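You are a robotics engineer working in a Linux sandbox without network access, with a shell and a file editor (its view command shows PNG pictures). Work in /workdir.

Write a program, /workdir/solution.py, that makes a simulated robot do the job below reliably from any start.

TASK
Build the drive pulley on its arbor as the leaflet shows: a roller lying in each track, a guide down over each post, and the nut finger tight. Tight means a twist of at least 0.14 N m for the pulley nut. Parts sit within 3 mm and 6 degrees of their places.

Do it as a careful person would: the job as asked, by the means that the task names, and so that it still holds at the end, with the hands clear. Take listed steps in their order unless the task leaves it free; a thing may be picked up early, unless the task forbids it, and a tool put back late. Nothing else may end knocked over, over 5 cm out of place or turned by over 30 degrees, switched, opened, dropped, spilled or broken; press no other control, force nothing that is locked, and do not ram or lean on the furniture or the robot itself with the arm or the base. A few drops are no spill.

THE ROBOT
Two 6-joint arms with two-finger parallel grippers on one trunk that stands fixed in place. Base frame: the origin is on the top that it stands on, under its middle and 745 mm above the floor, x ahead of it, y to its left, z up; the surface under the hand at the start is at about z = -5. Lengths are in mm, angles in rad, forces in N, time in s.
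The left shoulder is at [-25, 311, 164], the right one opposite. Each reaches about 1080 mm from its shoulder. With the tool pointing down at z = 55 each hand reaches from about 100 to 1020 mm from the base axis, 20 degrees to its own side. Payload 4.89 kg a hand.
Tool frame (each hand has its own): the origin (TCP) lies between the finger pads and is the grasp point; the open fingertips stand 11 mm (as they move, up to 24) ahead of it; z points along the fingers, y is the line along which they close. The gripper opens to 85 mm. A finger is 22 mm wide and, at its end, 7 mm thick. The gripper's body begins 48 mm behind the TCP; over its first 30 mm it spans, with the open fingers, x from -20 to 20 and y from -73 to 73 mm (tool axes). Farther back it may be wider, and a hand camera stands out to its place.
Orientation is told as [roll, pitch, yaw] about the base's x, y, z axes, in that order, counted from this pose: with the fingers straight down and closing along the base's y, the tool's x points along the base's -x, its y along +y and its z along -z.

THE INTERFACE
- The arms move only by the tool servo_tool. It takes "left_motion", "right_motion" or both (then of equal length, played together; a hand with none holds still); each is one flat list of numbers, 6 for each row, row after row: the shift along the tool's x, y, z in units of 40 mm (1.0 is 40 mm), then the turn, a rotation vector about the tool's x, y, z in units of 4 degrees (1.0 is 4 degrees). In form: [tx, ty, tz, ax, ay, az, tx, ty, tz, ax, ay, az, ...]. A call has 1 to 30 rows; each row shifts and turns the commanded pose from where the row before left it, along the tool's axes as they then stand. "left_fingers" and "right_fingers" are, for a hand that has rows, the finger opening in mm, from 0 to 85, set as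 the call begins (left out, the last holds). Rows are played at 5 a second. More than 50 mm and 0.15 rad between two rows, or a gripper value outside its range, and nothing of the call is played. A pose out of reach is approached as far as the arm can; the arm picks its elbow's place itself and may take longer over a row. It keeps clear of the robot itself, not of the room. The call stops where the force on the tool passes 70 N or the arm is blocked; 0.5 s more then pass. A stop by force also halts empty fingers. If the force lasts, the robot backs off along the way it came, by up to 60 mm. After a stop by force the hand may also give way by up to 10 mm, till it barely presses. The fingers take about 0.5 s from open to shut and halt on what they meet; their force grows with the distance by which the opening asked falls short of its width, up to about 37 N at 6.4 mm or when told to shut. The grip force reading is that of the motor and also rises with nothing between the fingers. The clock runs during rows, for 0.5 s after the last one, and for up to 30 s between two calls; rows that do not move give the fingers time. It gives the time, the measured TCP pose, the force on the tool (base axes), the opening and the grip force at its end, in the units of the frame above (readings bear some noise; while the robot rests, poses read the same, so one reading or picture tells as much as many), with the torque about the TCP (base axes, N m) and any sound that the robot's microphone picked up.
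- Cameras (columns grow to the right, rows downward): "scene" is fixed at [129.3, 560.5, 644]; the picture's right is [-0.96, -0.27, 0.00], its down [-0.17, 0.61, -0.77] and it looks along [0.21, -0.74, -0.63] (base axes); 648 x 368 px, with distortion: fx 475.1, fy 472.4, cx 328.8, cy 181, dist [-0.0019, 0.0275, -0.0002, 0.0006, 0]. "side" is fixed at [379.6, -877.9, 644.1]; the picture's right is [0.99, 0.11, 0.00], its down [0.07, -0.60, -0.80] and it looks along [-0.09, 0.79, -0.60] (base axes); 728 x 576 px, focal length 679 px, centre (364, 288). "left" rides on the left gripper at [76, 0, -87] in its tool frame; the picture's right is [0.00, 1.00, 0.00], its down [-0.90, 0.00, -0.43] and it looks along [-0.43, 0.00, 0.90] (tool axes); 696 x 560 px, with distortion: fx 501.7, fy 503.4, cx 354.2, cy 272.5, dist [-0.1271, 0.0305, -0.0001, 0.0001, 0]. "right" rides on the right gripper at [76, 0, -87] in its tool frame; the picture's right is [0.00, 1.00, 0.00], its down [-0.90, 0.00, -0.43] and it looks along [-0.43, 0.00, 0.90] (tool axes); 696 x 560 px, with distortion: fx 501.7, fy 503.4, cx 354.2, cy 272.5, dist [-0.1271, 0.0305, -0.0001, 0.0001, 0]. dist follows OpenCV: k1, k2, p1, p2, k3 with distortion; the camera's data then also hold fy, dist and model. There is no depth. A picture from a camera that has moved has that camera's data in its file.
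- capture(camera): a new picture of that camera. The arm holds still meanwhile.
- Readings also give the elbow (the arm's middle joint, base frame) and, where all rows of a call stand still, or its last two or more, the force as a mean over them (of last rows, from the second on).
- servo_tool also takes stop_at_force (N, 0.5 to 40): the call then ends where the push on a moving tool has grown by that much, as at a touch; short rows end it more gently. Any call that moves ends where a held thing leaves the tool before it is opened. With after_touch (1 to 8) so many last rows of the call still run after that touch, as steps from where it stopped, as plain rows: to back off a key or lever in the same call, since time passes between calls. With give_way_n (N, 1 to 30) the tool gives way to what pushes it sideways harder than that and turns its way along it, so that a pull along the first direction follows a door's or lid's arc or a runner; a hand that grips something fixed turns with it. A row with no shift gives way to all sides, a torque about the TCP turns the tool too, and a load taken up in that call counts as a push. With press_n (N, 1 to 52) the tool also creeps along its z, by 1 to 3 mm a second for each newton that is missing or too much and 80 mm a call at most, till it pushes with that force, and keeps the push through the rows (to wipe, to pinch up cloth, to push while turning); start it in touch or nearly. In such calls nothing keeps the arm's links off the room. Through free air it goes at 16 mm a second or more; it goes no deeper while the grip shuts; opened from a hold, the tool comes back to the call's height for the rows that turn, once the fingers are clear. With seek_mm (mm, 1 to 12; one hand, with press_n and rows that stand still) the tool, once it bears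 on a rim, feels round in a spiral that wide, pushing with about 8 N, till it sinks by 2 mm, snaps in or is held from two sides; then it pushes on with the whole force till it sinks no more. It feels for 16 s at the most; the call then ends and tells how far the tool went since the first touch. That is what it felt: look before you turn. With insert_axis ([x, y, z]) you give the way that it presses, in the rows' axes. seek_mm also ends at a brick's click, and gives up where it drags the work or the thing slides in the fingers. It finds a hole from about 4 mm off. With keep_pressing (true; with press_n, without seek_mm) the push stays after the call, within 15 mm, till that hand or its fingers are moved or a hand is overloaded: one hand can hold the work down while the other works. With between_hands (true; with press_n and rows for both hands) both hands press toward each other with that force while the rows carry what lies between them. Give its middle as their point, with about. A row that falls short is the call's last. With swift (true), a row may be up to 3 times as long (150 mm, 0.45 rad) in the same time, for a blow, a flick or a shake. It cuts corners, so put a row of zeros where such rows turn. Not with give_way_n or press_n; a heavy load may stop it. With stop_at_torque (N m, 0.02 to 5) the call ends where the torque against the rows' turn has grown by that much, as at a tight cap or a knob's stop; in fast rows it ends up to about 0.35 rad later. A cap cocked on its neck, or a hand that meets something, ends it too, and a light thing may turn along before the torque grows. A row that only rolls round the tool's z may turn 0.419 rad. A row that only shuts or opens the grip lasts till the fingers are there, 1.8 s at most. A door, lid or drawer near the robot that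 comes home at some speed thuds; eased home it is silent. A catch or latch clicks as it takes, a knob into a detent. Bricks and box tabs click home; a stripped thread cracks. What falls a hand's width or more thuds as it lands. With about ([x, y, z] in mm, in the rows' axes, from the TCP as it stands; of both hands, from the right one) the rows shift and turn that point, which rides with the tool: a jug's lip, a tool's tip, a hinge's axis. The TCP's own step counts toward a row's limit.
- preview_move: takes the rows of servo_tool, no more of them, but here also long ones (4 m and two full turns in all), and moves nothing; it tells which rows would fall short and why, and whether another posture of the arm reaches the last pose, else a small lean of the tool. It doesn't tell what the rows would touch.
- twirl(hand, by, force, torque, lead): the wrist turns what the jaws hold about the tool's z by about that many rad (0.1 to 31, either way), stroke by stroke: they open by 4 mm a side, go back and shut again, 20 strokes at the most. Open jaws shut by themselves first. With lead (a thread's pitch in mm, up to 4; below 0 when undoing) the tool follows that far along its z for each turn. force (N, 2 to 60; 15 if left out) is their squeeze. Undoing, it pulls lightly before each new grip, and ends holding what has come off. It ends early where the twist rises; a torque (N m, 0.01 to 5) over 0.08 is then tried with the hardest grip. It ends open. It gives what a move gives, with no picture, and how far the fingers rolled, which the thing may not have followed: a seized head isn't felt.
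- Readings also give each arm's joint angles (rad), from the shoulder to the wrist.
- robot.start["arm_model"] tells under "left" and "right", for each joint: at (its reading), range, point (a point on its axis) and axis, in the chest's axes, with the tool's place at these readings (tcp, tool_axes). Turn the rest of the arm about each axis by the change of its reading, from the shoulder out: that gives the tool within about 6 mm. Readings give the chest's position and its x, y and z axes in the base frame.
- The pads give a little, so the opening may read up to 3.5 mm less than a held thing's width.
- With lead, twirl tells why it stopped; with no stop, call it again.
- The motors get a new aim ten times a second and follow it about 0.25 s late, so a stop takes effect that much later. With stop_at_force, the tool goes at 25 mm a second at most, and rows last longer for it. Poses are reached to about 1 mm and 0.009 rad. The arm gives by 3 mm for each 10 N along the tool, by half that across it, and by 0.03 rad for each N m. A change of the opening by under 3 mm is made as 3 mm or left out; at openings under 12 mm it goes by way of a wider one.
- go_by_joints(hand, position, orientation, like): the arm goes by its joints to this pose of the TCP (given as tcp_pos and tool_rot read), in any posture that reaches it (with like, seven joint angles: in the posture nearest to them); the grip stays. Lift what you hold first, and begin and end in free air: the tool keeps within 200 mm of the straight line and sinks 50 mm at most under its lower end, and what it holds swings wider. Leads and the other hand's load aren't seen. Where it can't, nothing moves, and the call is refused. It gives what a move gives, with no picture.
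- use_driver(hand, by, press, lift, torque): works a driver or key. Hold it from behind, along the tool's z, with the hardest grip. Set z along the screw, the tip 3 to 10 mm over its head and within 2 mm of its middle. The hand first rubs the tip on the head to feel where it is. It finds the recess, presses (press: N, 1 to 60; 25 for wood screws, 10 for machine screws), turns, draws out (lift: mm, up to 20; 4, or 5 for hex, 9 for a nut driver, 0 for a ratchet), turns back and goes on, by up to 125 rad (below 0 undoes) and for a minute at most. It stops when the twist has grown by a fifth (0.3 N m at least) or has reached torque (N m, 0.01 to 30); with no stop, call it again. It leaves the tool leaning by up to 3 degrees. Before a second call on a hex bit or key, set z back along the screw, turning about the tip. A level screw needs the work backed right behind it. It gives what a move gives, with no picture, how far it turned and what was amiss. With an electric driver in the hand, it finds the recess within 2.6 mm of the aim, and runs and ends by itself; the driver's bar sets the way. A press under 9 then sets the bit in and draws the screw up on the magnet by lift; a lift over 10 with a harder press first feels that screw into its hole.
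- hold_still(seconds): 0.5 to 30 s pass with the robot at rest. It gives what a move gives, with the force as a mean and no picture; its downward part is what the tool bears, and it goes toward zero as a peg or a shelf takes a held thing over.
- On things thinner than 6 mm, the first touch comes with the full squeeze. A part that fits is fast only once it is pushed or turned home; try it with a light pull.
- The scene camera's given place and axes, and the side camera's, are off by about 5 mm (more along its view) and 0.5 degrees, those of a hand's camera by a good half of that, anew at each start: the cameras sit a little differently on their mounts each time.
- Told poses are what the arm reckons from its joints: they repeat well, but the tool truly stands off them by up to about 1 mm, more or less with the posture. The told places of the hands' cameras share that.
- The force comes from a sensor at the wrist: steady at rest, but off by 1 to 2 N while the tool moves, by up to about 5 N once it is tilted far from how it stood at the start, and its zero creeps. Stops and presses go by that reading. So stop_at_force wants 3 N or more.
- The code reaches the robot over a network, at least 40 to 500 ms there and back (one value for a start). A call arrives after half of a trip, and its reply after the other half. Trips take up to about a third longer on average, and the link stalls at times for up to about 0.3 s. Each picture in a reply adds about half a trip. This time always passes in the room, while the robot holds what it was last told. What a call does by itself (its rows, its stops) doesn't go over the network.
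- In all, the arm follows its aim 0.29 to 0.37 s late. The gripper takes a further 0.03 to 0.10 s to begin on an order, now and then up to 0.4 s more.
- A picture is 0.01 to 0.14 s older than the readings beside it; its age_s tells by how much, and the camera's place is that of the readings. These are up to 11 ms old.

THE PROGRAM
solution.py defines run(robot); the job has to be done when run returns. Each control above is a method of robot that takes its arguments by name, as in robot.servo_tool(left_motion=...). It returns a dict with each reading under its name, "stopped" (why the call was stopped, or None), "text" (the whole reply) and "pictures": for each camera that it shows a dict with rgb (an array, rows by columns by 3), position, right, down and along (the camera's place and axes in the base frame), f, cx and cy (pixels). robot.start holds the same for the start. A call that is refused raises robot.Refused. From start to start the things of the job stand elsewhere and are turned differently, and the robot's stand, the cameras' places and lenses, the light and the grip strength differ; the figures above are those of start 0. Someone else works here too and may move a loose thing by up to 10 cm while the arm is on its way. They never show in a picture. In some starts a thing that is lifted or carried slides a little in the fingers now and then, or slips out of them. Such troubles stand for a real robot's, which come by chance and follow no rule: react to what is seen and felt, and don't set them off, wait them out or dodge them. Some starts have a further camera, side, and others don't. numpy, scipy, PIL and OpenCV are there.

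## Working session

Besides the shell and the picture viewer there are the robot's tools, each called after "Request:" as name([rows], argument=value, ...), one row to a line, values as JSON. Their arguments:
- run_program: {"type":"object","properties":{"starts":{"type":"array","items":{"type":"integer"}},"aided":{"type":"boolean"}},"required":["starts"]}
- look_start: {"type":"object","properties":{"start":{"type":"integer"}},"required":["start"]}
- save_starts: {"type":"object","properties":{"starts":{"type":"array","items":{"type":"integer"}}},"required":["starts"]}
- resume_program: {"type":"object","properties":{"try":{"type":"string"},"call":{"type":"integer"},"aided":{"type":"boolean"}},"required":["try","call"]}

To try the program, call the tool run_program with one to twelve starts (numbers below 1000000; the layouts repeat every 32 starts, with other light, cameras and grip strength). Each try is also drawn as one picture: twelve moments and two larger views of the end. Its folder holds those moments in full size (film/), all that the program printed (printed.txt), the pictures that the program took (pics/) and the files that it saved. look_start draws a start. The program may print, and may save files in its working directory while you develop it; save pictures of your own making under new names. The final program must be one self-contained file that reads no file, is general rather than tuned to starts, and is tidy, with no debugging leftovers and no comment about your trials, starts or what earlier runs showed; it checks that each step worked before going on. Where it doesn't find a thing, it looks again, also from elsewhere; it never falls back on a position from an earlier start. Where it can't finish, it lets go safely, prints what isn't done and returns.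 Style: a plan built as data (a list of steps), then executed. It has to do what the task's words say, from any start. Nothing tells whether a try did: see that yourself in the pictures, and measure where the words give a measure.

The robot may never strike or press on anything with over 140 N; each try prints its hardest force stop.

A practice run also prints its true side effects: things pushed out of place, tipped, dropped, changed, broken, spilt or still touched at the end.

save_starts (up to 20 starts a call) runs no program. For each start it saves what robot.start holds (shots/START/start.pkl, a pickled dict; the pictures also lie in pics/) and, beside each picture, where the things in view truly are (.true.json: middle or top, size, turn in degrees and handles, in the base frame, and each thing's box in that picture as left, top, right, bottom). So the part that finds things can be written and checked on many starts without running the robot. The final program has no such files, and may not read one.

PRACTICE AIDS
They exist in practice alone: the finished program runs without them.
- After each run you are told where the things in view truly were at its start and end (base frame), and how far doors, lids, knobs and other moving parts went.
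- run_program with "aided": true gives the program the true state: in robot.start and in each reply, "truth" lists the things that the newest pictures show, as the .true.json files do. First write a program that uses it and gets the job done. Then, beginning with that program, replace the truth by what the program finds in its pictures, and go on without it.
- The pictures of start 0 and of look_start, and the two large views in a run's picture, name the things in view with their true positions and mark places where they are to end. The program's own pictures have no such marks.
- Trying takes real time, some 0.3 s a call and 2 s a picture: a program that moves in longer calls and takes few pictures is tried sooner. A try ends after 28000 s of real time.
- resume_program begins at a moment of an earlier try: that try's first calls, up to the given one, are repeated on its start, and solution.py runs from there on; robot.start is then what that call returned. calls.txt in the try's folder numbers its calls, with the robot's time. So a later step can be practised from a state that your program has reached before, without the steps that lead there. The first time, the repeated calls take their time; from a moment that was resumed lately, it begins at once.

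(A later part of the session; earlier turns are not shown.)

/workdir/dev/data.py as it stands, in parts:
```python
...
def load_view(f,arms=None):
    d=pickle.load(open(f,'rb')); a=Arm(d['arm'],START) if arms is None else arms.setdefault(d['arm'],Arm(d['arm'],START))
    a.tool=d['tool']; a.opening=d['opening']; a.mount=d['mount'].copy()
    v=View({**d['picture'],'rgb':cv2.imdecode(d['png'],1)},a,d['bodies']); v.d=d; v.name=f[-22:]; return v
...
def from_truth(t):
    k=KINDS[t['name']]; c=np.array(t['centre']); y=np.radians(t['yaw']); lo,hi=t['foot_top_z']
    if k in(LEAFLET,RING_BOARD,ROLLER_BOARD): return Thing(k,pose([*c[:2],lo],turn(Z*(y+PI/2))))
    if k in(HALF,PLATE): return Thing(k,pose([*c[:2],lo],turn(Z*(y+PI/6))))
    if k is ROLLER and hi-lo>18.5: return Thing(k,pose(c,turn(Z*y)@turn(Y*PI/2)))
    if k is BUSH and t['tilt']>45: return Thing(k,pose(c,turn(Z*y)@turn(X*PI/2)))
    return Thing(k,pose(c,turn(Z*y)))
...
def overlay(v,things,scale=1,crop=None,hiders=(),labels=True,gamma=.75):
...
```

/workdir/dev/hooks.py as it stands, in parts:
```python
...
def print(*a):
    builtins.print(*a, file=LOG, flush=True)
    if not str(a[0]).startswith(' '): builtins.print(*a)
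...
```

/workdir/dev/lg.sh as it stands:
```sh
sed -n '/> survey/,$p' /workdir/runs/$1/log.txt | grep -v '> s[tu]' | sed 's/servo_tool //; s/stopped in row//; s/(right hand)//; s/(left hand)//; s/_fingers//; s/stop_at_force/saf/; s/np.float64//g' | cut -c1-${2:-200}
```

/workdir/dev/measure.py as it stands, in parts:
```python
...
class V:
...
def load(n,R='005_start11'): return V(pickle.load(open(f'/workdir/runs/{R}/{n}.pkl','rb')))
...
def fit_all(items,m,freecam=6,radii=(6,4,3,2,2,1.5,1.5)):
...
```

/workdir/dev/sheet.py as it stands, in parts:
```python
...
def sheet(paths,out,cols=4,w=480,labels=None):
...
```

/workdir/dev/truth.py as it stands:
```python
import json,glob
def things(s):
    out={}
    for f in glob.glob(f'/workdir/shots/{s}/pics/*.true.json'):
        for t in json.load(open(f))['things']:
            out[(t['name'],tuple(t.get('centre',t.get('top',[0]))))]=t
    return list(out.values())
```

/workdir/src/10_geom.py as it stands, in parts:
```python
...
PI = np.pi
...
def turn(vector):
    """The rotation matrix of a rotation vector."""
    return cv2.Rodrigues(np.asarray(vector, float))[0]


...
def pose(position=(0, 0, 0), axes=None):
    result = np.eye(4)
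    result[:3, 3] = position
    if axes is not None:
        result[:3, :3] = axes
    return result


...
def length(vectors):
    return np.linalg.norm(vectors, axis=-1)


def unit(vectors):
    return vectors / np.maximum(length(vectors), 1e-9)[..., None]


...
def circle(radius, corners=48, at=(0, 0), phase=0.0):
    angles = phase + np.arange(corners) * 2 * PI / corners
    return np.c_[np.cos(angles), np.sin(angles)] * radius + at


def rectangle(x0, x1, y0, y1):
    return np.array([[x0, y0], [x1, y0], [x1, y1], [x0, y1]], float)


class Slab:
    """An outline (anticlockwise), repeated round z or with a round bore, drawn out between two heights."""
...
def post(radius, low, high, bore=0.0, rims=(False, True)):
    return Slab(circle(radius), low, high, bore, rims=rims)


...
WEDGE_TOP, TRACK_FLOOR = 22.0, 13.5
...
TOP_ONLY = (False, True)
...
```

```bash
cd /workdir && sh dev/lg.sh 015_start2 170 | sed -n 1,110p; cat dev/mock.py; ls runs/015_start2 | head -20; ls runs
```

```text
  #78 right 10 {'right': 85.0} [435.2, -148.8, 152.4] F [-0.1, -0.7, -1.0] o 85.2 t 131.7  
  view 23 right mount eye [ 450. -176.  265.]
  #81 right 8 {'right': 52.0} [448.6, -177.8, 85.1] F [-0.6, -0.4, -0.4] o 51.9 t 136.9  
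  view 24 right reach_for eye [ 513. -219.  174.]
 > reach_for cpu 0.4 black spacer ring [ 448.22 -178.37   17.86] moved [-0.02 -0.03  2.92] [ 0.  -0.   1.2] foot 18.2 ('right', (0.3), 52, None)
  #84 right 3 {'right': 52.0} [448.6, -177.4, 68.0] F [-0.6, -0.1, -0.2] o 51.9 t 138.9  
  #85 right 10 {'saf': 5.0} [448.6, -178.3, 38.4] F [-0.1, -0.2, -0.1] o 51.9 t 141.9  
  #86 right 3 {'right': 31.0} [448.6, -178.3, 38.5] F [-0.3, -0.4, 0.0] o 37.5 t 144.2  
  view 25 right take eye [ 514. -218.  127.]
  #88 right 3  [448.2, -178.5, 68.3] F [-0.1, -0.3, -1.4] o 37.5 t 145.9  
 > take cpu 0.0
  #90 right 19  [366.6, -57.1, 134.2] F [0.3, -0.1, -0.7] o 37.5 t 151.0  
  view 26 right measure_hold eye [ 305. -102.  223.]
 > measure_hold cpu 0.0 [-0.01  0.31 -0.  ] [-0.   0.  -0.1]
 > measure_stack cpu 0.0 arbor [0.14 0.3  0.  ] 0.1
  #92 right 1  [367.0, -56.3, 131.9] F [0.2, 0.1, -0.6] o 37.5 t 152.3  
  #93 right 6 {'saf': 5.0} [367.6, -57.0, 123.0] F [-0.4, -0.2, -0.4] o 37.5 t 154.4  
  #94 right 6 {'saf': 5.0} [367.6, -56.9, 113.9] F [-0.5, -0.4, 0.1] o 37.5 t 156.4  
  #95 right 6 {'saf': 5.0} [367.2, -56.8, 104.5] F [-0.2, -0.2, -0.2] o 37.5 t 158.5  
  #96 right 6 {'saf': 5.0} [367.6, -56.6, 96.0] F [0.5, 0.0, 0.0] o 37.5 t 160.6  
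  #97 right 14 {'saf': 5.0} [367.9, -56.5, 51.4] F [-1.1, -0.4, 3.2] o 37.5 t 164.2  
 > lower cpu 0.0 off goal [0.58 0.52 0.1 ]
  #98 right 3 {'right': 47.5} [367.8, -56.6, 50.0] F [-0.6, -0.2, -0.2] o 47.7 t 165.9  
  #99 right 9  [367.6, -56.8, 136.4] F [-0.4, -0.3, -0.7] o 47.7 t 168.5  
  view 27 right mount eye [ 306. -102.  225.]
 > mount cpu 3.0 black spacer ring ==============================
  #102 right 9 {'right': 85.0} [435.2, -288.4, 152.5] F [0.7, 0.7, 1.0] o 85.2 t 171.7  
  view 28 right mount eye [ 404. -287.  265.]
  #105 right 7 {'right': 36.0} [404.1, -287.1, 88.7] F [0.1, 0.2, -0.2] o 36.0 t 176.1  
  view 29 right reach_for eye [ 327. -286.  178.]
 > reach_for cpu 0.9 steel bush [ 404.41 -287.7    15.9 ] moved [ 0.17 -0.72  0.55] [-1.1 -1.1  0.2] foot 0.5 ('right', (0.1), 36, None)
  #108 right 3 {'right': 36.0} [404.4, -287.3, 69.0] F [-0.6, -0.4, -0.3] o 36.0 t 178.1  
  #109 right 10 {'saf': 5.0} [404.5, -287.5, 39.5] F [-0.2, 0.3, -0.3] o 36.0 t 181.0  
  #110 right 3 {'right': 15.0} [404.5, -287.4, 39.5] F [-0.2, 0.3, -0.1] o 21.9 t 183.3  
  view 30 right take eye [ 328. -286.  128.]
  #112 right 3  [404.1, -287.3, 69.7] F [-0.5, -0.1, -1.2] o 21.9 t 185.1  
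 > take cpu 0.0
  #114 right 13  [366.4, -56.6, 152.6] F [-0.6, -0.4, -1.4] o 21.9 t 188.8  
  view 31 right measure_hold eye [ 305. -102.  241.]
 > measure_hold cpu 0.0 [-0.44  0.12  0.  ] [-0.  -0.  -1.1]
 > measure_stack cpu 0.0 arbor [-0.07 -0.07  0.  ] -0.0
  #116 right 1  [367.1, -57.1, 149.5] F [-0.1, -0.2, -1.0] o 21.9 t 190.2  
  #117 right 6 {'saf': 5.0} [367.0, -57.1, 142.2] F [-0.2, 0.5, -0.8] o 21.9 t 192.2  
  #118 right 6 {'saf': 5.0} [366.9, -57.1, 132.6] F [-0.2, 0.2, -0.9] o 21.9 t 194.3  
  #119 right 6 {'saf': 5.0} [366.6, -57.3, 123.2] F [0.0, 0.2, -0.8] o 21.9 t 196.3  
  #120 right 6 {'saf': 5.0} [367.1, -57.1, 114.7] F [0.5, -0.5, -0.4] o 21.9 t 198.4  
  #121 right 13 {'saf': 5.0} [367.1, -57.2, 72.2] F [-0.6, 0.1, 1.3] o 21.9 t 201.8  
 > lower cpu 0.0 off goal [ 0.01 -0.24 -0.76]
  #122 right 3 {'right': 31.9} [367.1, -57.3, 71.1] F [-0.4, 0.3, -0.4] o 32.1 t 203.5  
  #123 right 9  [367.0, -57.7, 155.2] F [-0.5, 0.3, -0.8] o 32.1 t 206.2  
  view 32 right mount eye [ 303. -101.  244.]
 > mount cpu 2.3 steel bush ==============================
  #126 right 9 {'right': 85.0} [199.5, 78.2, 136.4] F [0.4, 0.2, -0.6] o 85.2 t 209.3  
  view 33 right mount eye [183.  52. 249.]
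  #129 right 7 {'right': 49.0} [185.1, 81.7, 85.0] F [0.5, -0.2, -0.8] o 49.2 t 212.7  
  view 34 right reach_for eye [183.  63. 201.]
 > reach_for cpu 0.4 pulley half [184.38  49.38   0.87] moved [-0.26 -0.43  1.09] [-0.   0.  -0.1] foot 2.7 ('right', (0.1), 49, None)
  #132 right 3 {'right': 49.0} [184.6, 70.6, 69.5] F [-0.2, 0.1, -0.7] o 49.2 t 214.8  
  #133 right 10 {'saf': 5.0} [184.6, 55.6, 43.3] F [-0.1, -0.3, -0.7] o 49.2 t 217.7  
  #134 right 3 {'right': 28.0} [184.4, 55.2, 43.4] F [-0.7, -0.6, 0.0] o 34.8 t 219.4  
  view 35 right take eye [182.  36. 159.]
  #136 right 4  [184.4, 54.8, 73.8] F [0.2, -0.2, -4.8] o 34.8 t 221.3  
 > take cpu 0.0
  #138 right 12  [371.9, -53.1, 153.8] F [0.7, 0.9, -3.5] o 34.8 t 224.9  
  view 36 right measure_hold eye [356. -63. 269.]
 > measure_hold cpu 0.1 [0.18 0.31 0.  ] [ 0. -0. -0.]
 > measure_stack cpu 0.0 arbor [0.32 0.16 0.  ] -0.0
  #140 right 1  [372.8, -52.6, 150.3] F [1.1, 0.5, -2.7] o 34.8 t 226.2  
  #141 right 6 {'saf': 5.0} [372.0, -52.8, 142.9] F [1.5, 0.8, -3.0] o 34.8 t 228.3  
  #142 right 6 {'saf': 5.0} [372.9, -53.0, 133.7] F [1.0, 0.2, -2.9] o 34.8 t 230.3  
  #143 right 8 {'saf': 5.0} [372.1, -53.0, 114.4] F [1.3, 0.4, -3.1] o 34.8 t 232.8  
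  #144 right 6 {'saf': 5.0} [373.0, -52.8, 109.2] F [1.5, 0.7, -2.1] o 34.8 t 234.7  6 : TOUCH 
  #145 right 3 {'press_n': 10, 'seek_mm': 3} [368.0, -56.6, 104.4] F [0.4, 0.4, -2.5] o 34.8 t 243.4  3 : it sank and bears again, or is held from two sides {'the right t
  #146 right 11 {'saf': 5.0} [368.4, -56.5, 104.3] F [1.0, 0.9, -3.0] o 34.8 t 244.6  3 : TOUCH 
 > lower cpu 0.0 off goal [-4.21 -3.36 29.69]
  #147 right 3 {'right': 44.8} [368.3, -56.5, 104.2] F [1.1, 0.6, 0.0] o 45.3 t 246.2  
  #148 right 9  [401.7, -31.4, 176.1] F [0.7, 0.6, 0.0] o 45.3 t 248.9  
  view 37 right mount eye [385. -44. 291.]
 > mount cpu 1.3 pulley half ==============================
  #151 right 10 {'right': 85.0} [189.2, -210.8, 144.0] F [0.6, 1.0, 0.1] o 85.2 t 252.2  
  view 38 right mount eye [ 161. -226.  257.]
  #154 right 7 {'right': 31.0} [183.1, -224.9, 81.2] F [0.4, 0.3, 0.2] o 31.2 t 257.1  
  view 39 right reach_for eye [ 131. -224.  186.]
 > reach_for cpu 0.7 roller weight [ 163.52 -224.23    7.78] moved [ 0.14 -0.03  0.13] [ 0.   0.  -0.1] foot -0.4 ('right', (1.2), 31, None)
  #157 right 3 {'right': 31.0} [177.8, -224.4, 61.5] F [0.7, 0.8, 0.2] o 31.2 t 259.1  
  #158 right 10 {'saf': 5.0} [170.0, -224.7, 33.1] F [0.5, 0.9, 0.7] o 31.2 t 262.0  
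  #159 right 3 {'right': 10.0} [170.0, -224.7, 33.1] F [0.3, 0.9, 0.9] o 16.8 t 264.3  
  view 40 right take eye [ 118. -224.  138.]
  #161 right 3  [169.5, -224.8, 62.5] F [0.3, 0.4, -0.3] o 16.8 t 266.1  
 > take cpu 0.0
  #163 right 14  [395.7, -53.1, 148.1] F [-0.7, 0.0, -0.5] o 16.8 t 270.0  
  view 41 right measure_hold eye [319. -61. 236.]
 > measure_hold cpu 0.0 [-0.44 -0.   -0.  ] [ 0.  -0.   0.2]
 > measure_stack cpu 0.0 arbor [-0.64  0.39  0.  ] 0.1 pulley half [ 0.11 -0.24  0.  ] -0.1
  #165 right 1  [395.6, -53.1, 145.8] F [-0.7, 0.0, -0.7] o 16.8 t 271.4  
  #166 right 10 {'saf': 5.0} [395.3, -53.5, 122.8] F [-0.2, -0.1, -0.7] o 16.8 t 273.8  9 : TOUCH 
  #167 right 8 {'saf': 5.0} [395.8, -53.4, 109.5] F [0.4, 0.2, 2.7] o 16.8 t 276.3  
  #168 right 3 {'press_n': 10, 'seek_mm': 3} [398.6, -50.7, 104.0] F [-1.2, 0.0, 0.5] o 16.8 t 283.7  3 : it sank and bears again, or is held from two sides {'the right t
  #169 right 6 {'saf': 5.0} [396.4, -51.7, 104.5] F [0.3, 0.0, 0.7] o 16.8 t 284.9  3 : TOUCH 
  #170 right 8 {'saf': 5.0} [396.5, -53.5, 104.4] F [1.8, 2.0, -0.4] o 16.8 t 286.1  3 : TOUCH 
  #171 right 3 {'press_n': 10, 'seek_mm': 3} [401.8, -49.6, 102.5] F [-1.2, 0.3, 9.1] o 16.8 t 303.6  {'the right tool went since the first touch': [5.3, 3.9, -1.7]}
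  #172 right 9 {'saf': 5.0} [401.7, -49.3, 102.7] F [-0.7, 0.2, 0.4] o 16.8 t 304.8  3 : TOUCH 
 > lower cpu 0.0 off goal [ 6.36  4.11 20.9 ]
  #173 right 3 {'right': 22.8} [400.5, -48.9, 102.5] F [-3.4, 1.3, 0.1] o 22.5 t 306.4  
  #174 right 8  [403.0, -50.2, 172.3] F [0.0, 0.6, -0.8] o 22.8 t 308.9  
  view 42 right mount eye [329. -64. 262.]
 > mount cpu 2.9 roller weight ==============================
  #177 right 7 {'right': 85.0} [255.6, -64.6, 147.2] F [1.2, 0.9, 0.8] o 85.2 t 311.6  
  view 43 right mount eye [224. -64. 260.]
  #180 right 16 {'right': 31.0} [225.2, -63.6, 84.4] F [-0.4, 0.7, -0.5] o 31.5 t 317.1  
import pickle,glob,time,sys
sys.path.insert(0,'/workdir/dev')
for f in sorted(glob.glob('/workdir/src/*.py')): exec(compile(open(f).read(),f,'exec'))
from truth import things as true_things
np.set_printoptions(suppress=True,precision=2,linewidth=170)
class Mock:
    class Refused(Exception): pass
    def __init__(s,n):
        s.start=pickle.load(open(f'/workdir/shots/{n}/start.pkl','rb')); s.start['truth']=true_things(n); s.r={k:v for k,v in s.start.items() if k!='pictures'}
        s.T={h:Arm(h,s.start).tool for h in('left','right')}; s.rows=0
    def servo_tool(s,**kw):
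        for h in s.T:
            for row in np.reshape(kw.get(h+'_motion',[]),(-1,6)):
                assert length(row[:3])*40<=50 and np.radians(length(row[3:])*4)<=0.15,row
                s.T[h]=s.T[h]@pose(row[:3]*40,turn(np.radians(row[3:]*4))); s.rows+=1
            s.r[h+'_tcp_pos']=list(s.T[h][:3,3]); s.r[h+'_tool_rot']=list(Rotation.from_matrix(s.T[h][:3,:3]@FINGERS_DOWN).as_euler('xyz'))
            if h+'_fingers' in kw: s.r[h+'_opening']=kw[h+'_fingers']
        return dict(s.r)
    def preview_move(s,**kw): return {}
    def capture(s,camera): return {'pictures':s.start['pictures']}
calls.txt
film
film.png
log.txt
pics
printed.txt
solution.py
v001.pkl
v002.pkl
v003.pkl
v004.pkl
v005.pkl
v006.pkl
v007.pkl
v008.pkl
v009.pkl
v010.pkl
v011.pkl
v012.pkl
v013.pkl
002_start1
004_start0
005_start11
006_start0
008_start0
008_start25
008_start8
009_start10
009_start14
009_start15
009_start2
009_start20
009_start21
009_start23
009_start24
009_start25
009_start28
009_start30
009_start4
010_start2
011_start2
012_start2
013_start2
014_start2
015_start2
```

View /workdir/start0/pics/000_side.png

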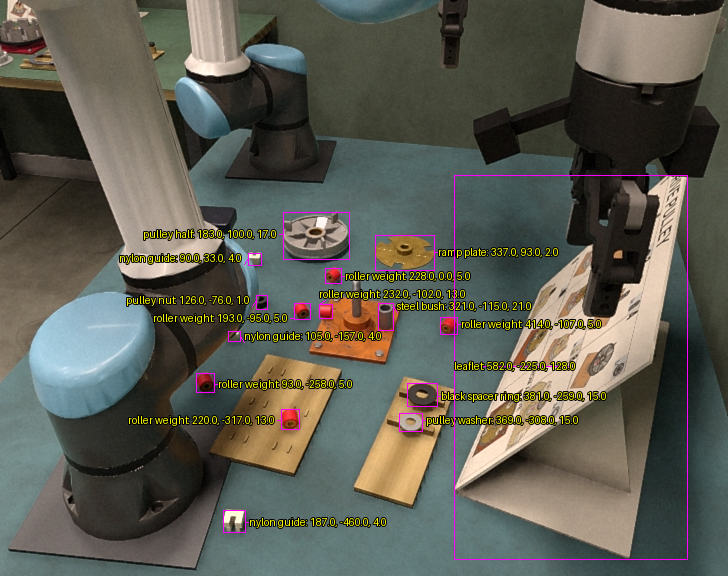

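```bash
cd /workdir/dev && cat sheet.py measure.py | head -130; cat > e4.py <<'E'
from data import *
ims=[]
for n in (33,34,35,36):
    v=load_view('/workdir/runs/015_start2/v%03d.pkl'%n)
    t=[t for t in v.d['truth'] if t['name']=='pulley half'][0]; print(n,t, v.d['table'])
    th=from_truth(t)
    ims.append(overlay(v,[th],crop=(th.place+15*Z,70,700)))
cv2.imwrite('/tmp/a.png',np.vstack([np.hstack(ims[:2]),np.hstack(ims[2:])]))
E
python e4.py
```

```text
import sys,cv2,numpy as np
def sheet(paths,out,cols=4,w=480,labels=None):
    ims=[]
    for i,p in enumerate(paths):
        im=cv2.imread(p) if isinstance(p,str) else p.copy()
        im=cv2.resize(im,(w,int(im.shape[0]*w/im.shape[1])),interpolation=cv2.INTER_AREA if w<im.shape[1] else cv2.INTER_CUBIC)
        lab=labels[i] if labels else (p[-28:] if isinstance(p,str) else str(i))
        cv2.putText(im,lab,(3,14),0,0.45,(0,255,255),1)
        ims.append(im)
    h=max(i.shape[0] for i in ims)
    ims=[np.pad(i,((0,h-i.shape[0]),(0,0),(0,0))) for i in ims]
    while len(ims)%cols: ims.append(ims[0]*0)
    cv2.imwrite(out,np.vstack([np.hstack(ims[i:i+cols]) for i in range(0,len(ims),cols)]))
if __name__=='__main__':
    sheet(sys.argv[4:],sys.argv[1],int(sys.argv[2]),int(sys.argv[3]))
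import sys,pickle
exec(open('/workdir/src/10_geom.py').read())
from scipy.optimize import least_squares
class V:
    def __init__(s,d):
        s.rgb=d['rgb']; s.told=pose(d['position'],Rotation.from_matrix(np.array([d['right'],d['down'],d['along']]).T).as_matrix())
        s.f=np.array([d['f'],d.get('fy',d['f'])]); s.c=np.array([d['cx'],d['cy']]); s.dist=np.array(d.get('dist',np.zeros(5))); s.d=d
        s.img=cv2.GaussianBlur(np.sqrt(s.rgb.astype(np.float32))*16,(0,0),0.7)
    def frame(s,m): return s.told@pose(m[:3],turn(m[3:6]))
    def proj(s,P,m):
        q=local_points(s.frame(m),P); x=q[...,:2]/q[...,2:]; r2=(x**2).sum(-1,keepdims=True)
        k1,k2,p1,p2,_=s.dist
        y=x*(1+k1*r2+k2*r2*r2)+2*x[...,:1]*x[...,1:]*[p1,p2]+(r2+2*x*x)*[p2,p1]
        return y*s.f*(1+m[6])+s.c+m[7:9]
    def ray(s,px,m):
        K=np.array([[s.f[0]*(1+m[6]),0,s.c[0]+m[7]],[0,s.f[1]*(1+m[6]),s.c[1]+m[8]],[0,0,1]])
        x=cv2.undistortPoints(np.array(px,float).reshape(-1,1,2),K,s.dist).reshape(-1,2)
        F=s.frame(m); return F[:3,3],unit(np.c_[x,np.ones(len(x))])@F[:3,:3].T
def load(n,R='005_start11'): return V(pickle.load(open(f'/workdir/runs/{R}/{n}.pkl','rb')))
def sift_cal(vs,free=9):
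    S=cv2.SIFT_create(contrastThreshold=0.01); K=[S.detectAndCompute(cv2.cvtColor(v.rgb,cv2.COLOR_RGB2GRAY),None) for v in vs]
    M=[]
    for i,j in itertools.combinations(range(len(vs)),2):
        mm=[a for a,b in cv2.BFMatcher().knnMatch(K[i][1],K[j][1],k=2) if a.distance<0.7*b.distance]
        if len(mm)<3: continue
        a=np.array([K[i][0][x.queryIdx].pt for x in mm])-.25; b=np.array([K[j][0][x.trainIdx].pt for x in mm])-.25
        M.append([i,j,a,b])
    def res(m,M,pts=False):
        out=[];PP=[]
        for i,j,a,b in M:
            c,r=vs[i].ray(a,m); d,s=vs[j].ray(b,m); n=np.cross(r,s); nn=length(n)
            t=(np.cross(d-c,s)*n).sum(1)/nn**2; u=(np.cross(d-c,r)*n).sum(1)/nn**2
            out.append((n@(d-c))/nn/np.hypot(t,u)*500); PP.append((c+r*t[:,None],t,u))
        return (out,PP) if pts else np.concatenate(out)
    m=np.zeros(9)
    for th in (25,3,1):
        o,PP=res(m,M,True); N=[]
        for (i,j,a,b),e,(P,t,u) in zip(M,o,PP):
            k=(abs(e)<th)&(t>60)&(u>60)&(P[:,2]>-20)&(P[:,2]<270)&(length(a-b)>3)
            if k.sum(): N.append([i,j,a[k],b[k]])
        r=least_squares(lambda x:res(np.r_[x,np.zeros(9-free)],N),m[:free],loss='cauchy',f_scale=th/5,x_scale=[1,1,1,.003,.003,.003,.003,1,1][:free]); m=np.r_[r.x,np.zeros(9-free)]
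    print(len(r.fun),np.median(abs(r.fun)),m.round(4))
    return m
def vis_edges(slabs,T,v,m,sp=1.0):
    eye=local_points(T,v.frame(m)[:3,3]); E=[s.edges(eye,sp) for s in slabs]
    P=np.vstack([e[0] for e in E]); t=np.vstack([e[1] for e in E])
    ray=P[:,None]+unit(eye-P)[:,None]*np.r_[0,np.geomspace(.7,100,40)][:,None]
    k=np.min([s.distance(ray).min(1) for s in slabs],0)>-0.3
    return P[k],t[k]
def overlay(v,m,slabs,T,scale=3,pad=15):
    P,t=vis_edges(slabs,T,v,m); p=v.proj(carry_points(T,P),m)
    lo=np.maximum(p.min(0)-pad,0).astype(int); hi=np.minimum(p.max(0)+pad,[695,559]).astype(int)
    im=cv2.resize(np.ascontiguousarray((255*(v.rgb/255.)**.7).astype(np.uint8)[lo[1]:hi[1],lo[0]:hi[0],::-1]),None,fx=scale,fy=scale,interpolation=cv2.INTER_CUBIC)
    for q in (p-lo+.5)*scale-.5: cv2.circle(im,tuple(int(round(x)) for x in q),1,(255,0,255),-1)
    return im
def fit_all(items,m,freecam=6,radii=(6,4,3,2,2,1.5,1.5)):
    # items: [make(params)->slabs, params dict, xyzyaw, views]
    from scipy.spatial import cKDTree
    for rad in radii:
        rows=[];rhs=[];n=9+sum(4+len(i[1]) for i in items);off=9
        for make,par,q,views in items:
            TT=lambda q:pose(q[:3],turn(Z*q[3])); T=TT(q); slabs=make(**par)
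            alt=[make(**{**par,k:par[k]+0.1}) for k in par]
            for v in views:
                P,t=vis_edges(slabs,T,v,m); W=carry_points(T,P); p=v.proj(W,m); tt=unit(v.proj(carry_points(T,P+t*.2),m)-p); nn=tt[:,::-1]*[1,-1]
                s=np.arange(-rad-1,rad+1.01,.25); g=(p[:,None]+nn[:,None]*s[:,None])
                prof=sum(cv2.remap(v.img,(g+tt[:,None]*a).astype(np.float32),None,cv2.INTER_CUBIC) for a in(-1,0,1))/3
                d=length(prof[:,4:]-prof[:,:-4]); s=s[2:-2]; i=d[:,1:-1].argmax(1)+1; r=np.arange(len(p))
                a,b,c=d[r,i-1],d[r,i],d[r,i+1]; ok=(b>a)&(b>c)&(b>3)&(p>5).all(1)&(p<[690,554]).all(1)
                e=s[i]+.25*.5*(a-c)/np.minimum(a-2*b+c,-1e-6)
                J=np.zeros((len(p),n))
                for k in range(freecam):
                    h=np.eye(9)[k]*1e-5; J[:,k]=((v.proj(W,m+h)-p)*nn).sum(1)/1e-5
                for k in range(4):
                    h=np.eye(4)[k]*1e-5; J[:,off+k]=((v.proj(carry_points(TT(q+h),P),m)-p)*nn).sum(1)/1e-5
                eye=local_points(T,v.frame(m)[:3,3])
                for k,sl in enumerate(alt):
                    E=[x.edges(eye,.5) for x in sl]; Q=np.vstack([x[0] for x in E]); tq=np.vstack([x[1] for x in E])
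                    _,j=cKDTree(np.c_[Q,tq*2]).query(np.c_[P,t*2]); dd=Q[j]-P; dd-=tq[j]*(dd*tq[j]).sum(1,keepdims=True); dd[length(dd)>.2]=0; dd[length(dd)<.03]=0
                    J[:,off+4+k]=((v.proj(carry_points(T,P+dd),m)-p)*nn).sum(1)/.1
                w=ok*np.minimum(b/10,1)/np.sqrt(1+(e/(rad/4))**2)
                rows.append(J*w[:,None]); rhs.append(np.where(ok,e,0)*w)
            off+=4+len(par)
        A=np.vstack(rows); b=np.concatenate(rhs); x=np.linalg.solve(A.T@A+np.eye(n)*.5,A.T@b)
        m=m+x[:9]; off=9
        for it in items:
            it[2]=it[2]+x[off:off+4]
            for k,kk in enumerate(it[1]): it[1][kk]+=x[off+4+k]
            off+=4+len(it[1])
    print('rms',np.sqrt((b**2).sum()/(b!=0).sum()),m.round(4))
    for it in items: print(it[0].__name__,it[2].round(2),{k:round(float(x),2) for k,x in it[1].items()})
    return m
def tri(obs,m):
    A=np.zeros((3,3));b=np.zeros(3)
    for v,px in obs:
        c,r=v.ray([px],m); M=np.eye(3)-np.outer(r,r); A+=M; b+=M@c
    return np.linalg.solve(A,b)
def onplane(v,px,m,n,d):
    c,r=v.ray(px,m); n=np.array(n,float); return c+r*((d-c@n)/(r@n))[:,None]
33 {'name': 'pulley half', 'centre': [185.0, 49.0, 20.0], 'size': [114.0, 114.0, 43.0], 'yaw': -1.0, 'tilt': 0, 'foot_top_z': [-1.0, 42.0]} -1.8358033388427983
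34 {'name': 'pulley half', 'centre': [185.0, 49.0, 20.0], 'size': [114.0, 114.0, 43.0], 'yaw': -1.0, 'tilt': 0, 'foot_top_z': [-1.0, 42.0]} -1.8358033388427983
35 {'name': 'pulley half', 'centre': [184.0, 49.0, 20.0], 'size': [114.0, 114.0, 43.0], 'yaw': -1.0, 'tilt': 0, 'foot_top_z': [-1.0, 42.0]} -1.8358033388427983
36 {'name': 'pulley half', 'centre': [367.0, -57.0, 131.0], 'size': [114.0, 114.0, 43.0], 'yaw': -53.0, 'tilt': 0, 'foot_top_z': [109.0, 152.0]} -1.8358033388427983
```

View /tmp/a.png

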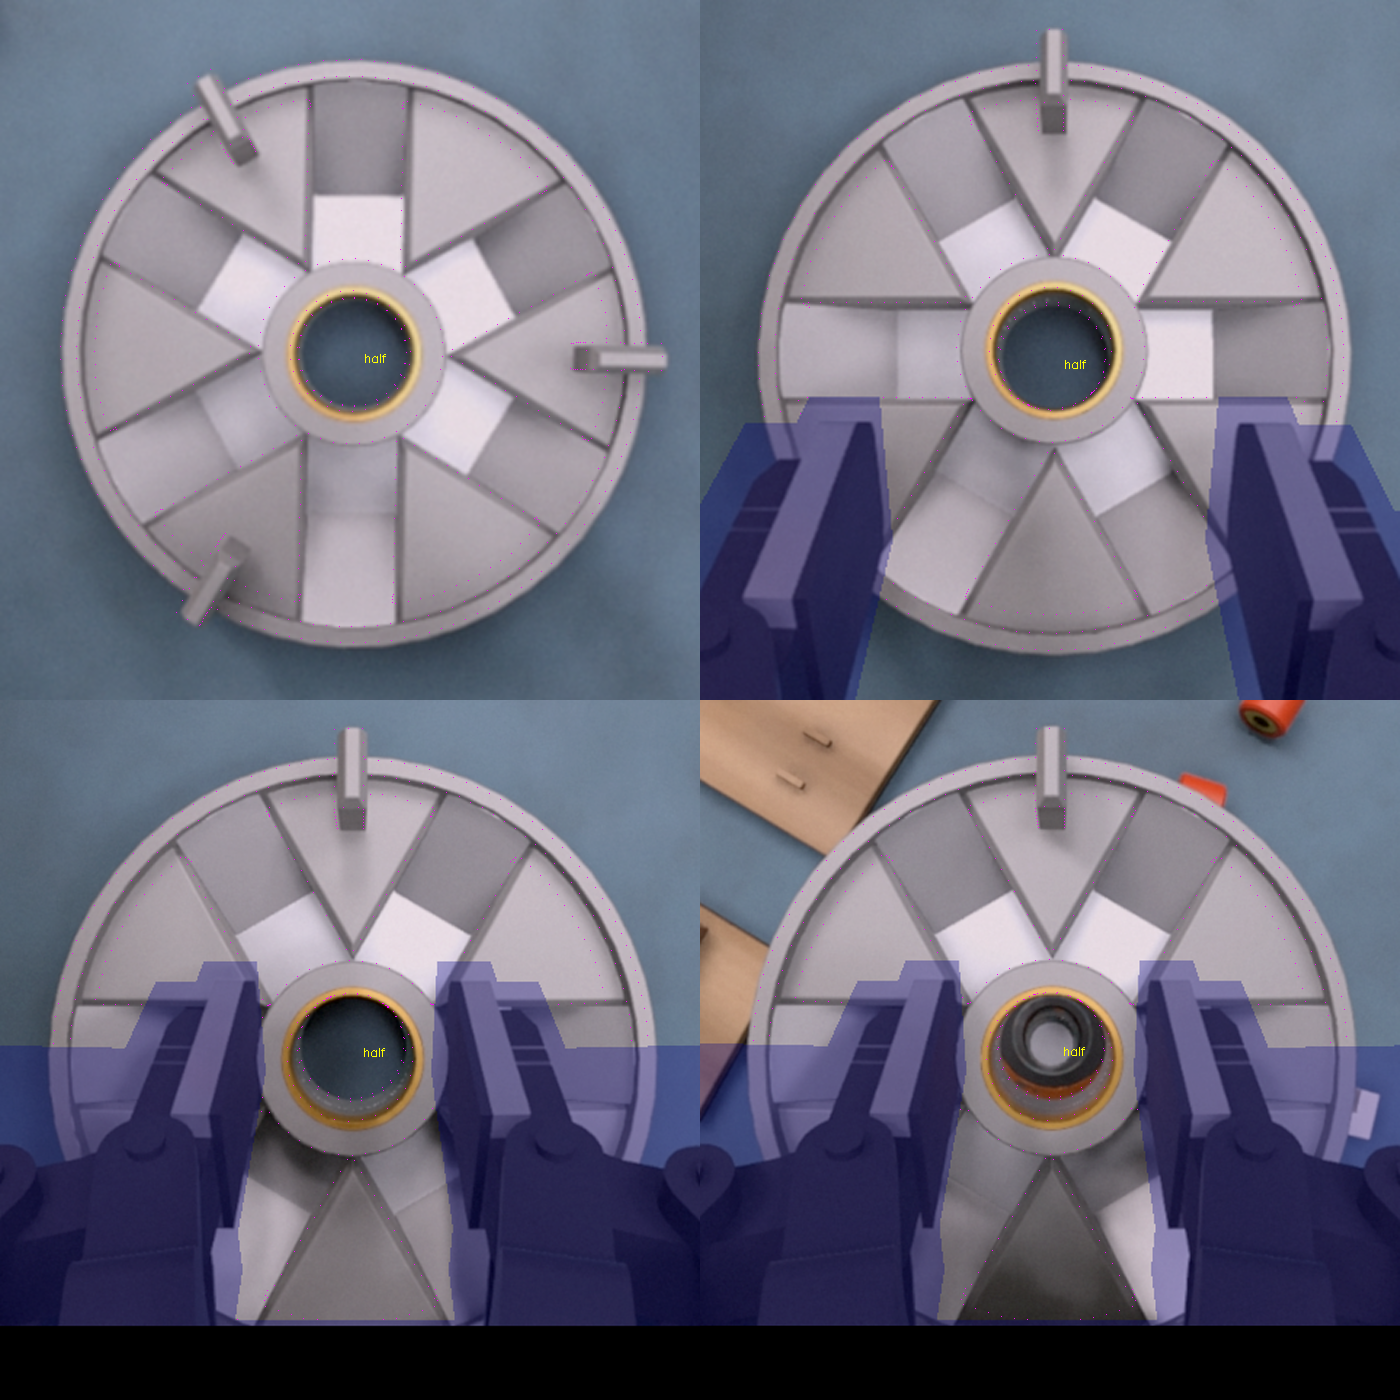

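```bash
cd /workdir/dev && cat > e5.py <<'E'
from measure import *
def L(r,n):
    d=pickle.load(open(f'/workdir/runs/{r}/v{n:03d}.pkl','rb')); v=V({**d['picture'],'rgb':cv2.imdecode(d['png'],1)}); v.dd=d; return v
import glob
for n in range(1,80):
    v=L('015_start2',n); d=v.dd
    t=[t for t in d['truth'] if t['name']=='pulley half']
    if t:
        c=np.array(t[0]['centre']); e=v.told[:3,3]-c
        print(n,d['arm'],d['tag'],t[0]['centre'],t[0]['yaw'],t[0]['tilt'],'dist %.0f incl %.0f'%(length(e),np.degrees(np.arccos(unit(e)[2]))))
E
python e5.py; ls ../runs/005_start11/*.pkl | tr '\n' ' '; python - <<'E'
import sys; sys.path.insert(0,'/workdir/dev')
from truth import things
for s in range(32):
    T=things(s if s!=1 else 65); T=T if isinstance(T,list) else list(T.values())
    tb=[t for t in T if t['name']=='leaflet'][0]['foot_top_z'][0]
    print(s,[(t['name'].split()[-1],t['foot_top_z'][0]-tb,t['tilt']) for t in T if t['name'] in('pulley half','ramp plate','black spacer ring','pulley washer','pulley nut','steel bush')])
E
```

```text
1 right find_arbor [185.0, 49.0, 20.0] -1.0 0 dist 579 incl 43
2 left find_arbor [185.0, 49.0, 20.0] -1.0 0 dist 497 incl 38
3 right find_arbor [185.0, 49.0, 20.0] -1.0 0 dist 478 incl 21
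4 right find_surroundings [185.0, 49.0, 20.0] -1.0 0 dist 653 incl 47
5 right find_surroundings [185.0, 49.0, 20.0] -1.0 0 dist 580 incl 40
6 left calibrate [185.0, 49.0, 20.0] -1.0 0 dist 337 incl 52
7 left calibrate [185.0, 49.0, 20.0] -1.0 0 dist 258 incl 48
8 left calibrate [185.0, 49.0, 20.0] -1.0 0 dist 472 incl 27
9 left calibrate [185.0, 49.0, 20.0] -1.0 0 dist 354 incl 50
10 left calibrate [185.0, 49.0, 20.0] -1.0 0 dist 298 incl 46
11 right calibrate [185.0, 49.0, 20.0] -1.0 0 dist 235 incl 27
12 right calibrate [185.0, 49.0, 20.0] -1.0 0 dist 289 incl 53
13 right calibrate [185.0, 49.0, 20.0] -1.0 0 dist 473 incl 27
14 right calibrate [185.0, 49.0, 20.0] -1.0 0 dist 299 incl 39
15 right calibrate [185.0, 49.0, 20.0] -1.0 0 dist 384 incl 57
16 right survey [185.0, 49.0, 20.0] -1.0 0 dist 495 incl 25
17 right survey [185.0, 49.0, 20.0] -1.0 0 dist 687 incl 49
18 right survey [185.0, 49.0, 20.0] -1.0 0 dist 606 incl 42
19 right survey [185.0, 49.0, 20.0] -1.0 0 dist 466 incl 16
20 right survey [185.0, 49.0, 20.0] -1.0 0 dist 474 incl 19
21 right survey [185.0, 49.0, 20.0] -1.0 0 dist 566 incl 38
22 right survey [185.0, 49.0, 20.0] -1.0 0 dist 576 incl 39
23 right mount [185.0, 49.0, 20.0] -1.0 0 dist 425 incl 55
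24 right reach_for [185.0, 49.0, 20.0] -1.0 0 dist 449 incl 70
25 right take [185.0, 49.0, 20.0] -1.0 0 dist 436 incl 76
26 right measure_hold [185.0, 49.0, 20.0] -1.0 0 dist 280 incl 44
27 right mount [185.0, 49.0, 20.0] -1.0 0 dist 282 incl 44
28 right mount [185.0, 49.0, 20.0] -1.0 0 dist 471 incl 59
29 right reach_for [185.0, 49.0, 20.0] -1.0 0 dist 398 incl 67
30 right take [185.0, 49.0, 20.0] -1.0 0 dist 382 incl 74
31 right measure_hold [185.0, 49.0, 20.0] -1.0 0 dist 294 incl 42
32 right mount [185.0, 49.0, 20.0] -1.0 0 dist 294 incl 41
33 right mount [185.0, 49.0, 20.0] -1.0 0 dist 228 incl 0
34 right reach_for [185.0, 49.0, 20.0] -1.0 0 dist 180 incl 4
35 right take [184.0, 49.0, 20.0] -1.0 0 dist 138 incl 5
36 right measure_hold [367.0, -57.0, 131.0] -53.0 0 dist 137 incl 5
37 right mount [365.0, -60.0, 81.0] -55.0 11 dist 210 incl 7
38 right mount [365.0, -60.0, 81.0] -55.0 11 dist 316 incl 56
39 right reach_for [365.0, -60.0, 81.0] -55.0 11 dist 305 incl 70
40 right take [365.0, -60.0, 81.0] -55.0 11 dist 303 incl 79
41 right measure_hold [365.0, -60.0, 81.0] -55.0 11 dist 160 incl 16
42 right mount [370.0, -57.0, 79.0] -49.0 7 dist 186 incl 13
43 right mount [370.0, -57.0, 79.0] -49.0 7 dist 231 incl 39
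44 right reach_for [370.0, -57.0, 79.0] -49.0 7 dist 186 incl 60
45 right take [370.0, -57.0, 79.0] -49.0 7 dist 168 incl 75
46 right measure_hold [370.0, -57.0, 79.0] -49.0 7 dist 163 incl 17
47 right mount [369.0, -55.0, 78.0] -52.0 10 dist 184 incl 12
48 right mount [369.0, -55.0, 78.0] -52.0 10 dist 203 incl 28
49 right reach_for [369.0, -55.0, 78.0] -52.0 10 dist 194 incl 61
50 right take [369.0, -55.0, 78.0] -52.0 10 dist 172 incl 73
51 right measure_hold [369.0, -55.0, 78.0] -52.0 10 dist 188 incl 33
52 right mount [367.0, -55.0, 77.0] -65.0 9 dist 210 incl 31
53 right mount [367.0, -55.0, 77.0] -65.0 9 dist 275 incl 49
54 right reach_for [367.0, -55.0, 77.0] -65.0 9 dist 287 incl 71
55 right take [367.0, -55.0, 77.0] -65.0 9 dist 272 incl 80
56 right measure_hold [367.0, -55.0, 77.0] -65.0 9 dist 189 incl 33
57 right mount [366.0, -57.0, 76.0] -64.0 8 dist 211 incl 31
58 right mount [366.0, -57.0, 76.0] -64.0 8 dist 208 incl 29
59 right reach_for [366.0, -57.0, 76.0] -64.0 8 dist 98 incl 15
60 right take [366.0, -57.0, 76.0] -64.0 8 dist 48 incl 27
61 right measure_hold [366.0, -57.0, 76.0] -64.0 8 dist 189 incl 33
62 right mount [367.0, -58.0, 75.0] -56.0 7 dist 213 incl 33
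63 right mount [367.0, -58.0, 75.0] -56.0 7 dist 255 incl 44
64 right reach_for [367.0, -58.0, 75.0] -56.0 7 dist 250 incl 67
65 right take [367.0, -58.0, 75.0] -56.0 7 dist 236 incl 79
66 right measure_hold [367.0, -58.0, 75.0] -56.0 7 dist 191 incl 33
67 right mount [369.0, -58.0, 74.0] -51.0 6 dist 212 incl 33
68 right mount [369.0, -58.0, 74.0] -51.0 6 dist 253 incl 46
69 right reach_for [369.0, -58.0, 74.0] -51.0 6 dist 175 incl 59
70 right take [369.0, -58.0, 74.0] -51.0 6 dist 155 incl 75
71 right measure_hold [369.0, -58.0, 74.0] -51.0 6 dist 171 incl 26
72 right mount [369.0, -58.0, 73.0] -52.0 2 dist 192 incl 25
73 right mount [369.0, -58.0, 73.0] -52.0 2 dist 282 incl 49
74 right reach_for [369.0, -58.0, 73.0] -52.0 2 dist 181 incl 57
75 right take [369.0, -58.0, 73.0] -52.0 2 dist 160 incl 73
76 right measure_hold [369.0, -58.0, 73.0] -52.0 2 dist 164 incl 13
77 right mount [368.0, -58.0, 72.0] -51.0 5 dist 181 incl 8
78 right mount [368.0, -58.0, 72.0] -51.0 5 dist 215 incl 30
79 right reach_for [368.0, -58.0, 72.0] -51.0 5 dist 163 incl 52
../runs/005_start11/arbor0.pkl ../runs/005_start11/arbor1.pkl ../runs/005_start11/arbor2.pkl ../runs/005_start11/bush0.pkl ../runs/005_start11/grip00.pkl ../runs/005_start11/grip10.pkl ../runs/005_start11/grip20.pkl ../runs/005_start11/grip28.pkl ../runs/005_start11/grip36.pkl ../runs/005_start11/grip45.pkl ../runs/005_start11/grip60.pkl ../runs/005_start11/grip85.pkl ../runs/005_start11/gripA.pkl ../runs/005_start11/gripB.pkl ../runs/005_start11/guide0.pkl ../runs/005_start11/guide1.pkl ../runs/005_start11/guide2.pkl ../runs/005_start11/guide3.pkl ../runs/005_start11/guide4.pkl ../runs/005_start11/half0.pkl ../runs/005_start11/half1.pkl ../runs/005_start11/half2.pkl ../runs/005_start11/half3.pkl ../runs/005_start11/half4.pkl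 ../runs/005_start11/half5.pkl ../runs/005_start11/half6.pkl ../runs/005_start11/half7.pkl ../runs/005_start11/nut0.pkl ../runs/005_start11/nut1.pkl ../runs/005_start11/plate0.pkl ../runs/005_start11/plate1.pkl ../runs/005_start11/plate2.pkl ../runs/005_start11/plate3.pkl ../runs/005_start11/ring0.pkl ../runs/005_start11/ring1.pkl ../runs/005_start11/ring2.pkl 0 [('ring', 18.0, 0), ('bush', 8.0, 0), ('half', 0.0, 0), ('plate', 0.0, 0), ('washer', 18.0, 0), ('nut', 0.0, 0)]
1 [('ring', 18.0, 0), ('bush', 0.0, 0), ('half', 0.0, 0), ('plate', 0.0, 0), ('washer', 18.0, 0), ('nut', 0.0, 0)]
2 [('ring', 18.0, 0), ('bush', 0.0, 0), ('half', 0.0, 0), ('plate', 0.0, 0), ('washer', 18.0, 0), ('nut', 0.0, 0)]
3 [('ring', 18.0, 0), ('bush', 0.0, 0), ('half', 0.0, 0), ('plate', 0.0, 0), ('washer', 18.0, 0), ('nut', 0.0, 0)]Traceback (most recent call last):
  File "<stdin>", line 5, in <module>
IndexError: list index out of range
```

```bash
cd /workdir/dev && python - <<'E'
import sys; sys.path.insert(0,'/workdir/dev')
from truth import things
from collections import Counter
C=Counter()
for s in range(32):
    T=things(s if s!=1 else 65); T=T if isinstance(T,list) else list(T.values())
    tb=min(t['foot_top_z'][0] for t in T if 'foot_top_z' in t and t['name'] in ('roller weight','pulley half','ramp plate','roller board'))
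    for t in T:
        if t['name'] in('pulley half','ramp plate','black spacer ring','pulley washer','pulley nut','steel bush','roller weight','nylon guide'): C[(t['name'],t['foot_top_z'][0]-tb,t['foot_top_z'][1]-t['foot_top_z'][0],t['tilt'])]+=1
for k in sorted(C): print(k,C[k])
E
cat > e5.py <<'E'
from measure import *
def L(r,n):
    d=pickle.load(open(f'/workdir/runs/{r}/v{n:03d}.pkl','rb')); v=V({**d['picture'],'rgb':cv2.imdecode(d['png'],1)}); v.dd=d; return v
vs=[L('015_start2',n) for n in (11,14,26,33,34)]
m=np.r_[vs[-1].dd['mount'],0,0,0]
def half(R=57,ri=53.1,rim=24,hub=17.5,hubz=27.2,bore=11.4,wz=22,whw=9.2,wr=52.5,p0=42.3,p1=55.9,phw=2.45,pz=41.5):
    t=np.linspace(-1,1,7)*(PI/6-np.arcsin(whw/wr))
    return [Slab(circle(R), 0, rim, ri,rims=TOP_ONLY), post(hub, TRACK_FLOOR, hubz, bore),
             Slab(np.vstack([[2*whw,0],wr*np.c_[np.cos(t),np.sin(t)]]), TRACK_FLOOR, wz, copies=6, rims=TOP_ONLY),
             Slab(rectangle(p0, p1, -phw, phw), 24, pz, copies=3, rims=TOP_ONLY),post(53.5,0,13.5,11.4,rims=(False,False))]
it=[half,dict(R=57,ri=53.1,rim=24,hub=17.5,hubz=27.2,bore=11.4,wz=22,whw=9.2,p0=42.3,p1=55.9,phw=2.45,pz=41.5),np.array([184.5,49.3,-1.5,np.radians(29)]),vs]
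fit_all([it],m,0,(3,2,2,1.5,1.5,1.5))
T=pose(it[2][:3],turn(Z*it[2][3]))
from sheet import sheet
sheet([overlay(v,m,half(**it[1]),T,4) for v in vs[:2]+vs[2:4]],'/tmp/a.png',2,800)
E
python e5.py
```

```text
('black spacer ring', 18.0, 3.0, 0) 28
('black spacer ring', 20.0, 3.0, 0) 1
('black spacer ring', 21.0, 3.0, 0) 1
('black spacer ring', 22.0, 3.0, 0) 2
('nylon guide', 0.0, 17.0, 0) 84
('nylon guide', 2.0, 17.0, 0) 3
('nylon guide', 3.0, 17.0, 0) 3
('nylon guide', 4.0, 17.0, 0) 6
('pulley half', 0.0, 43.0, 0) 28
('pulley half', 2.0, 43.0, 0) 1
('pulley half', 3.0, 43.0, 0) 1
('pulley half', 4.0, 43.0, 0) 2
('pulley nut', 0.0, 12.0, 0) 28
('pulley nut', 2.0, 12.0, 0) 1
('pulley nut', 3.0, 12.0, 0) 1
('pulley nut', 4.0, 12.0, 0) 2
('pulley washer', 18.0, 2.0, 0) 9
('pulley washer', 18.0, 3.0, 0) 19
('pulley washer', 20.0, 3.0, 0) 1
('pulley washer', 21.0, 3.0, 0) 1
('pulley washer', 22.0, 2.0, 0) 1
('pulley washer', 22.0, 3.0, 0) 1
('ramp plate', 0.0, 12.0, 0) 9
('ramp plate', 0.0, 13.0, 0) 19
('ramp plate', 2.0, 13.0, 0) 1
('ramp plate', 3.0, 13.0, 0) 1
('ramp plate', 4.0, 12.0, 0) 1
('ramp plate', 4.0, 13.0, 0) 1
('roller weight', 0.0, 17.0, 90) 5
('roller weight', 0.0, 19.0, 0) 27
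('roller weight', 0.0, 20.0, 0) 104
('roller weight', 0.0, 20.0, 90) 2
('roller weight', 0.0, 20.0, 180) 1
('roller weight', 0.0, 21.0, 3) 1
('roller weight', 0.0, 25.0, 23) 1
('roller weight', 0.0, 27.0, 31) 1
('roller weight', 0.0, 27.0, 121) 1
('roller weight', 0.0, 28.0, 135) 1
('roller weight', 2.0, 20.0, 0) 4
('roller weight', 2.0, 20.0, 89) 1
('roller weight', 3.0, 17.0, 90) 1
('roller weight', 3.0, 20.0, 0) 2
('roller weight', 4.0, 19.0, 0) 4
('roller weight', 4.0, 20.0, 0) 3
('roller weight', 6.0, 23.0, 101) 1
('roller weight', 8.0, 19.0, 0) 6
('roller weight', 8.0, 20.0, 0) 18
('roller weight', 8.0, 20.0, 1) 1
('roller weight', 9.0, 21.0, 4) 1
('roller weight', 9.0, 25.0, 159) 1
('roller weight', 11.0, 20.0, 0) 1
('roller weight', 11.0, 23.0, 79) 1
('roller weight', 12.0, 19.0, 0) 1
('roller weight', 12.0, 20.0, 0) 1
('steel bush', -5.0, 41.0, 69) 1
('steel bush', -4.0, 31.0, 90) 1
('steel bush', -3.0, 29.0, 90) 1
('steel bush', -3.0, 40.0, 64) 1
('steel bush', 0.0, 34.0, 0) 7
('steel bush', 0.0, 35.0, 0) 13
('steel bush', 2.0, 35.0, 0) 1
('steel bush', 3.0, 35.0, 0) 1
('steel bush', 4.0, 34.0, 0) 1
('steel bush', 6.0, 25.0, 90) 1
('steel bush', 8.0, 35.0, 0) 3
('steel bush', 12.0, 35.0, 0) 1
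rms 0.2870342515450246 [ 2.0781e+00  1.4780e-01 -1.5759e+00 -2.0000e-03  3.4000e-03 -7.0000e-04
  0.0000e+00  0.0000e+00  0.0000e+00]
half [184.39  49.37  -0.44   0.51] {'R': 56.71, 'ri': 53.16, 'rim': 24.18, 'hub': 17.5, 'hubz': 26.79, 'bore': 11.36, 'wz': 23.03, 'whw': 9.06, 'p0': 41.76, 'p1': 55.36, 'phw': 2.26, 'pz': 41.8}
```

View /tmp/a.png

```text
read_image /tmp/a.png failed: ret.returncode=1, ret.stderr=b'convert: the picture is 1600x29818 pixels; each side may be at most 4096\n'
```

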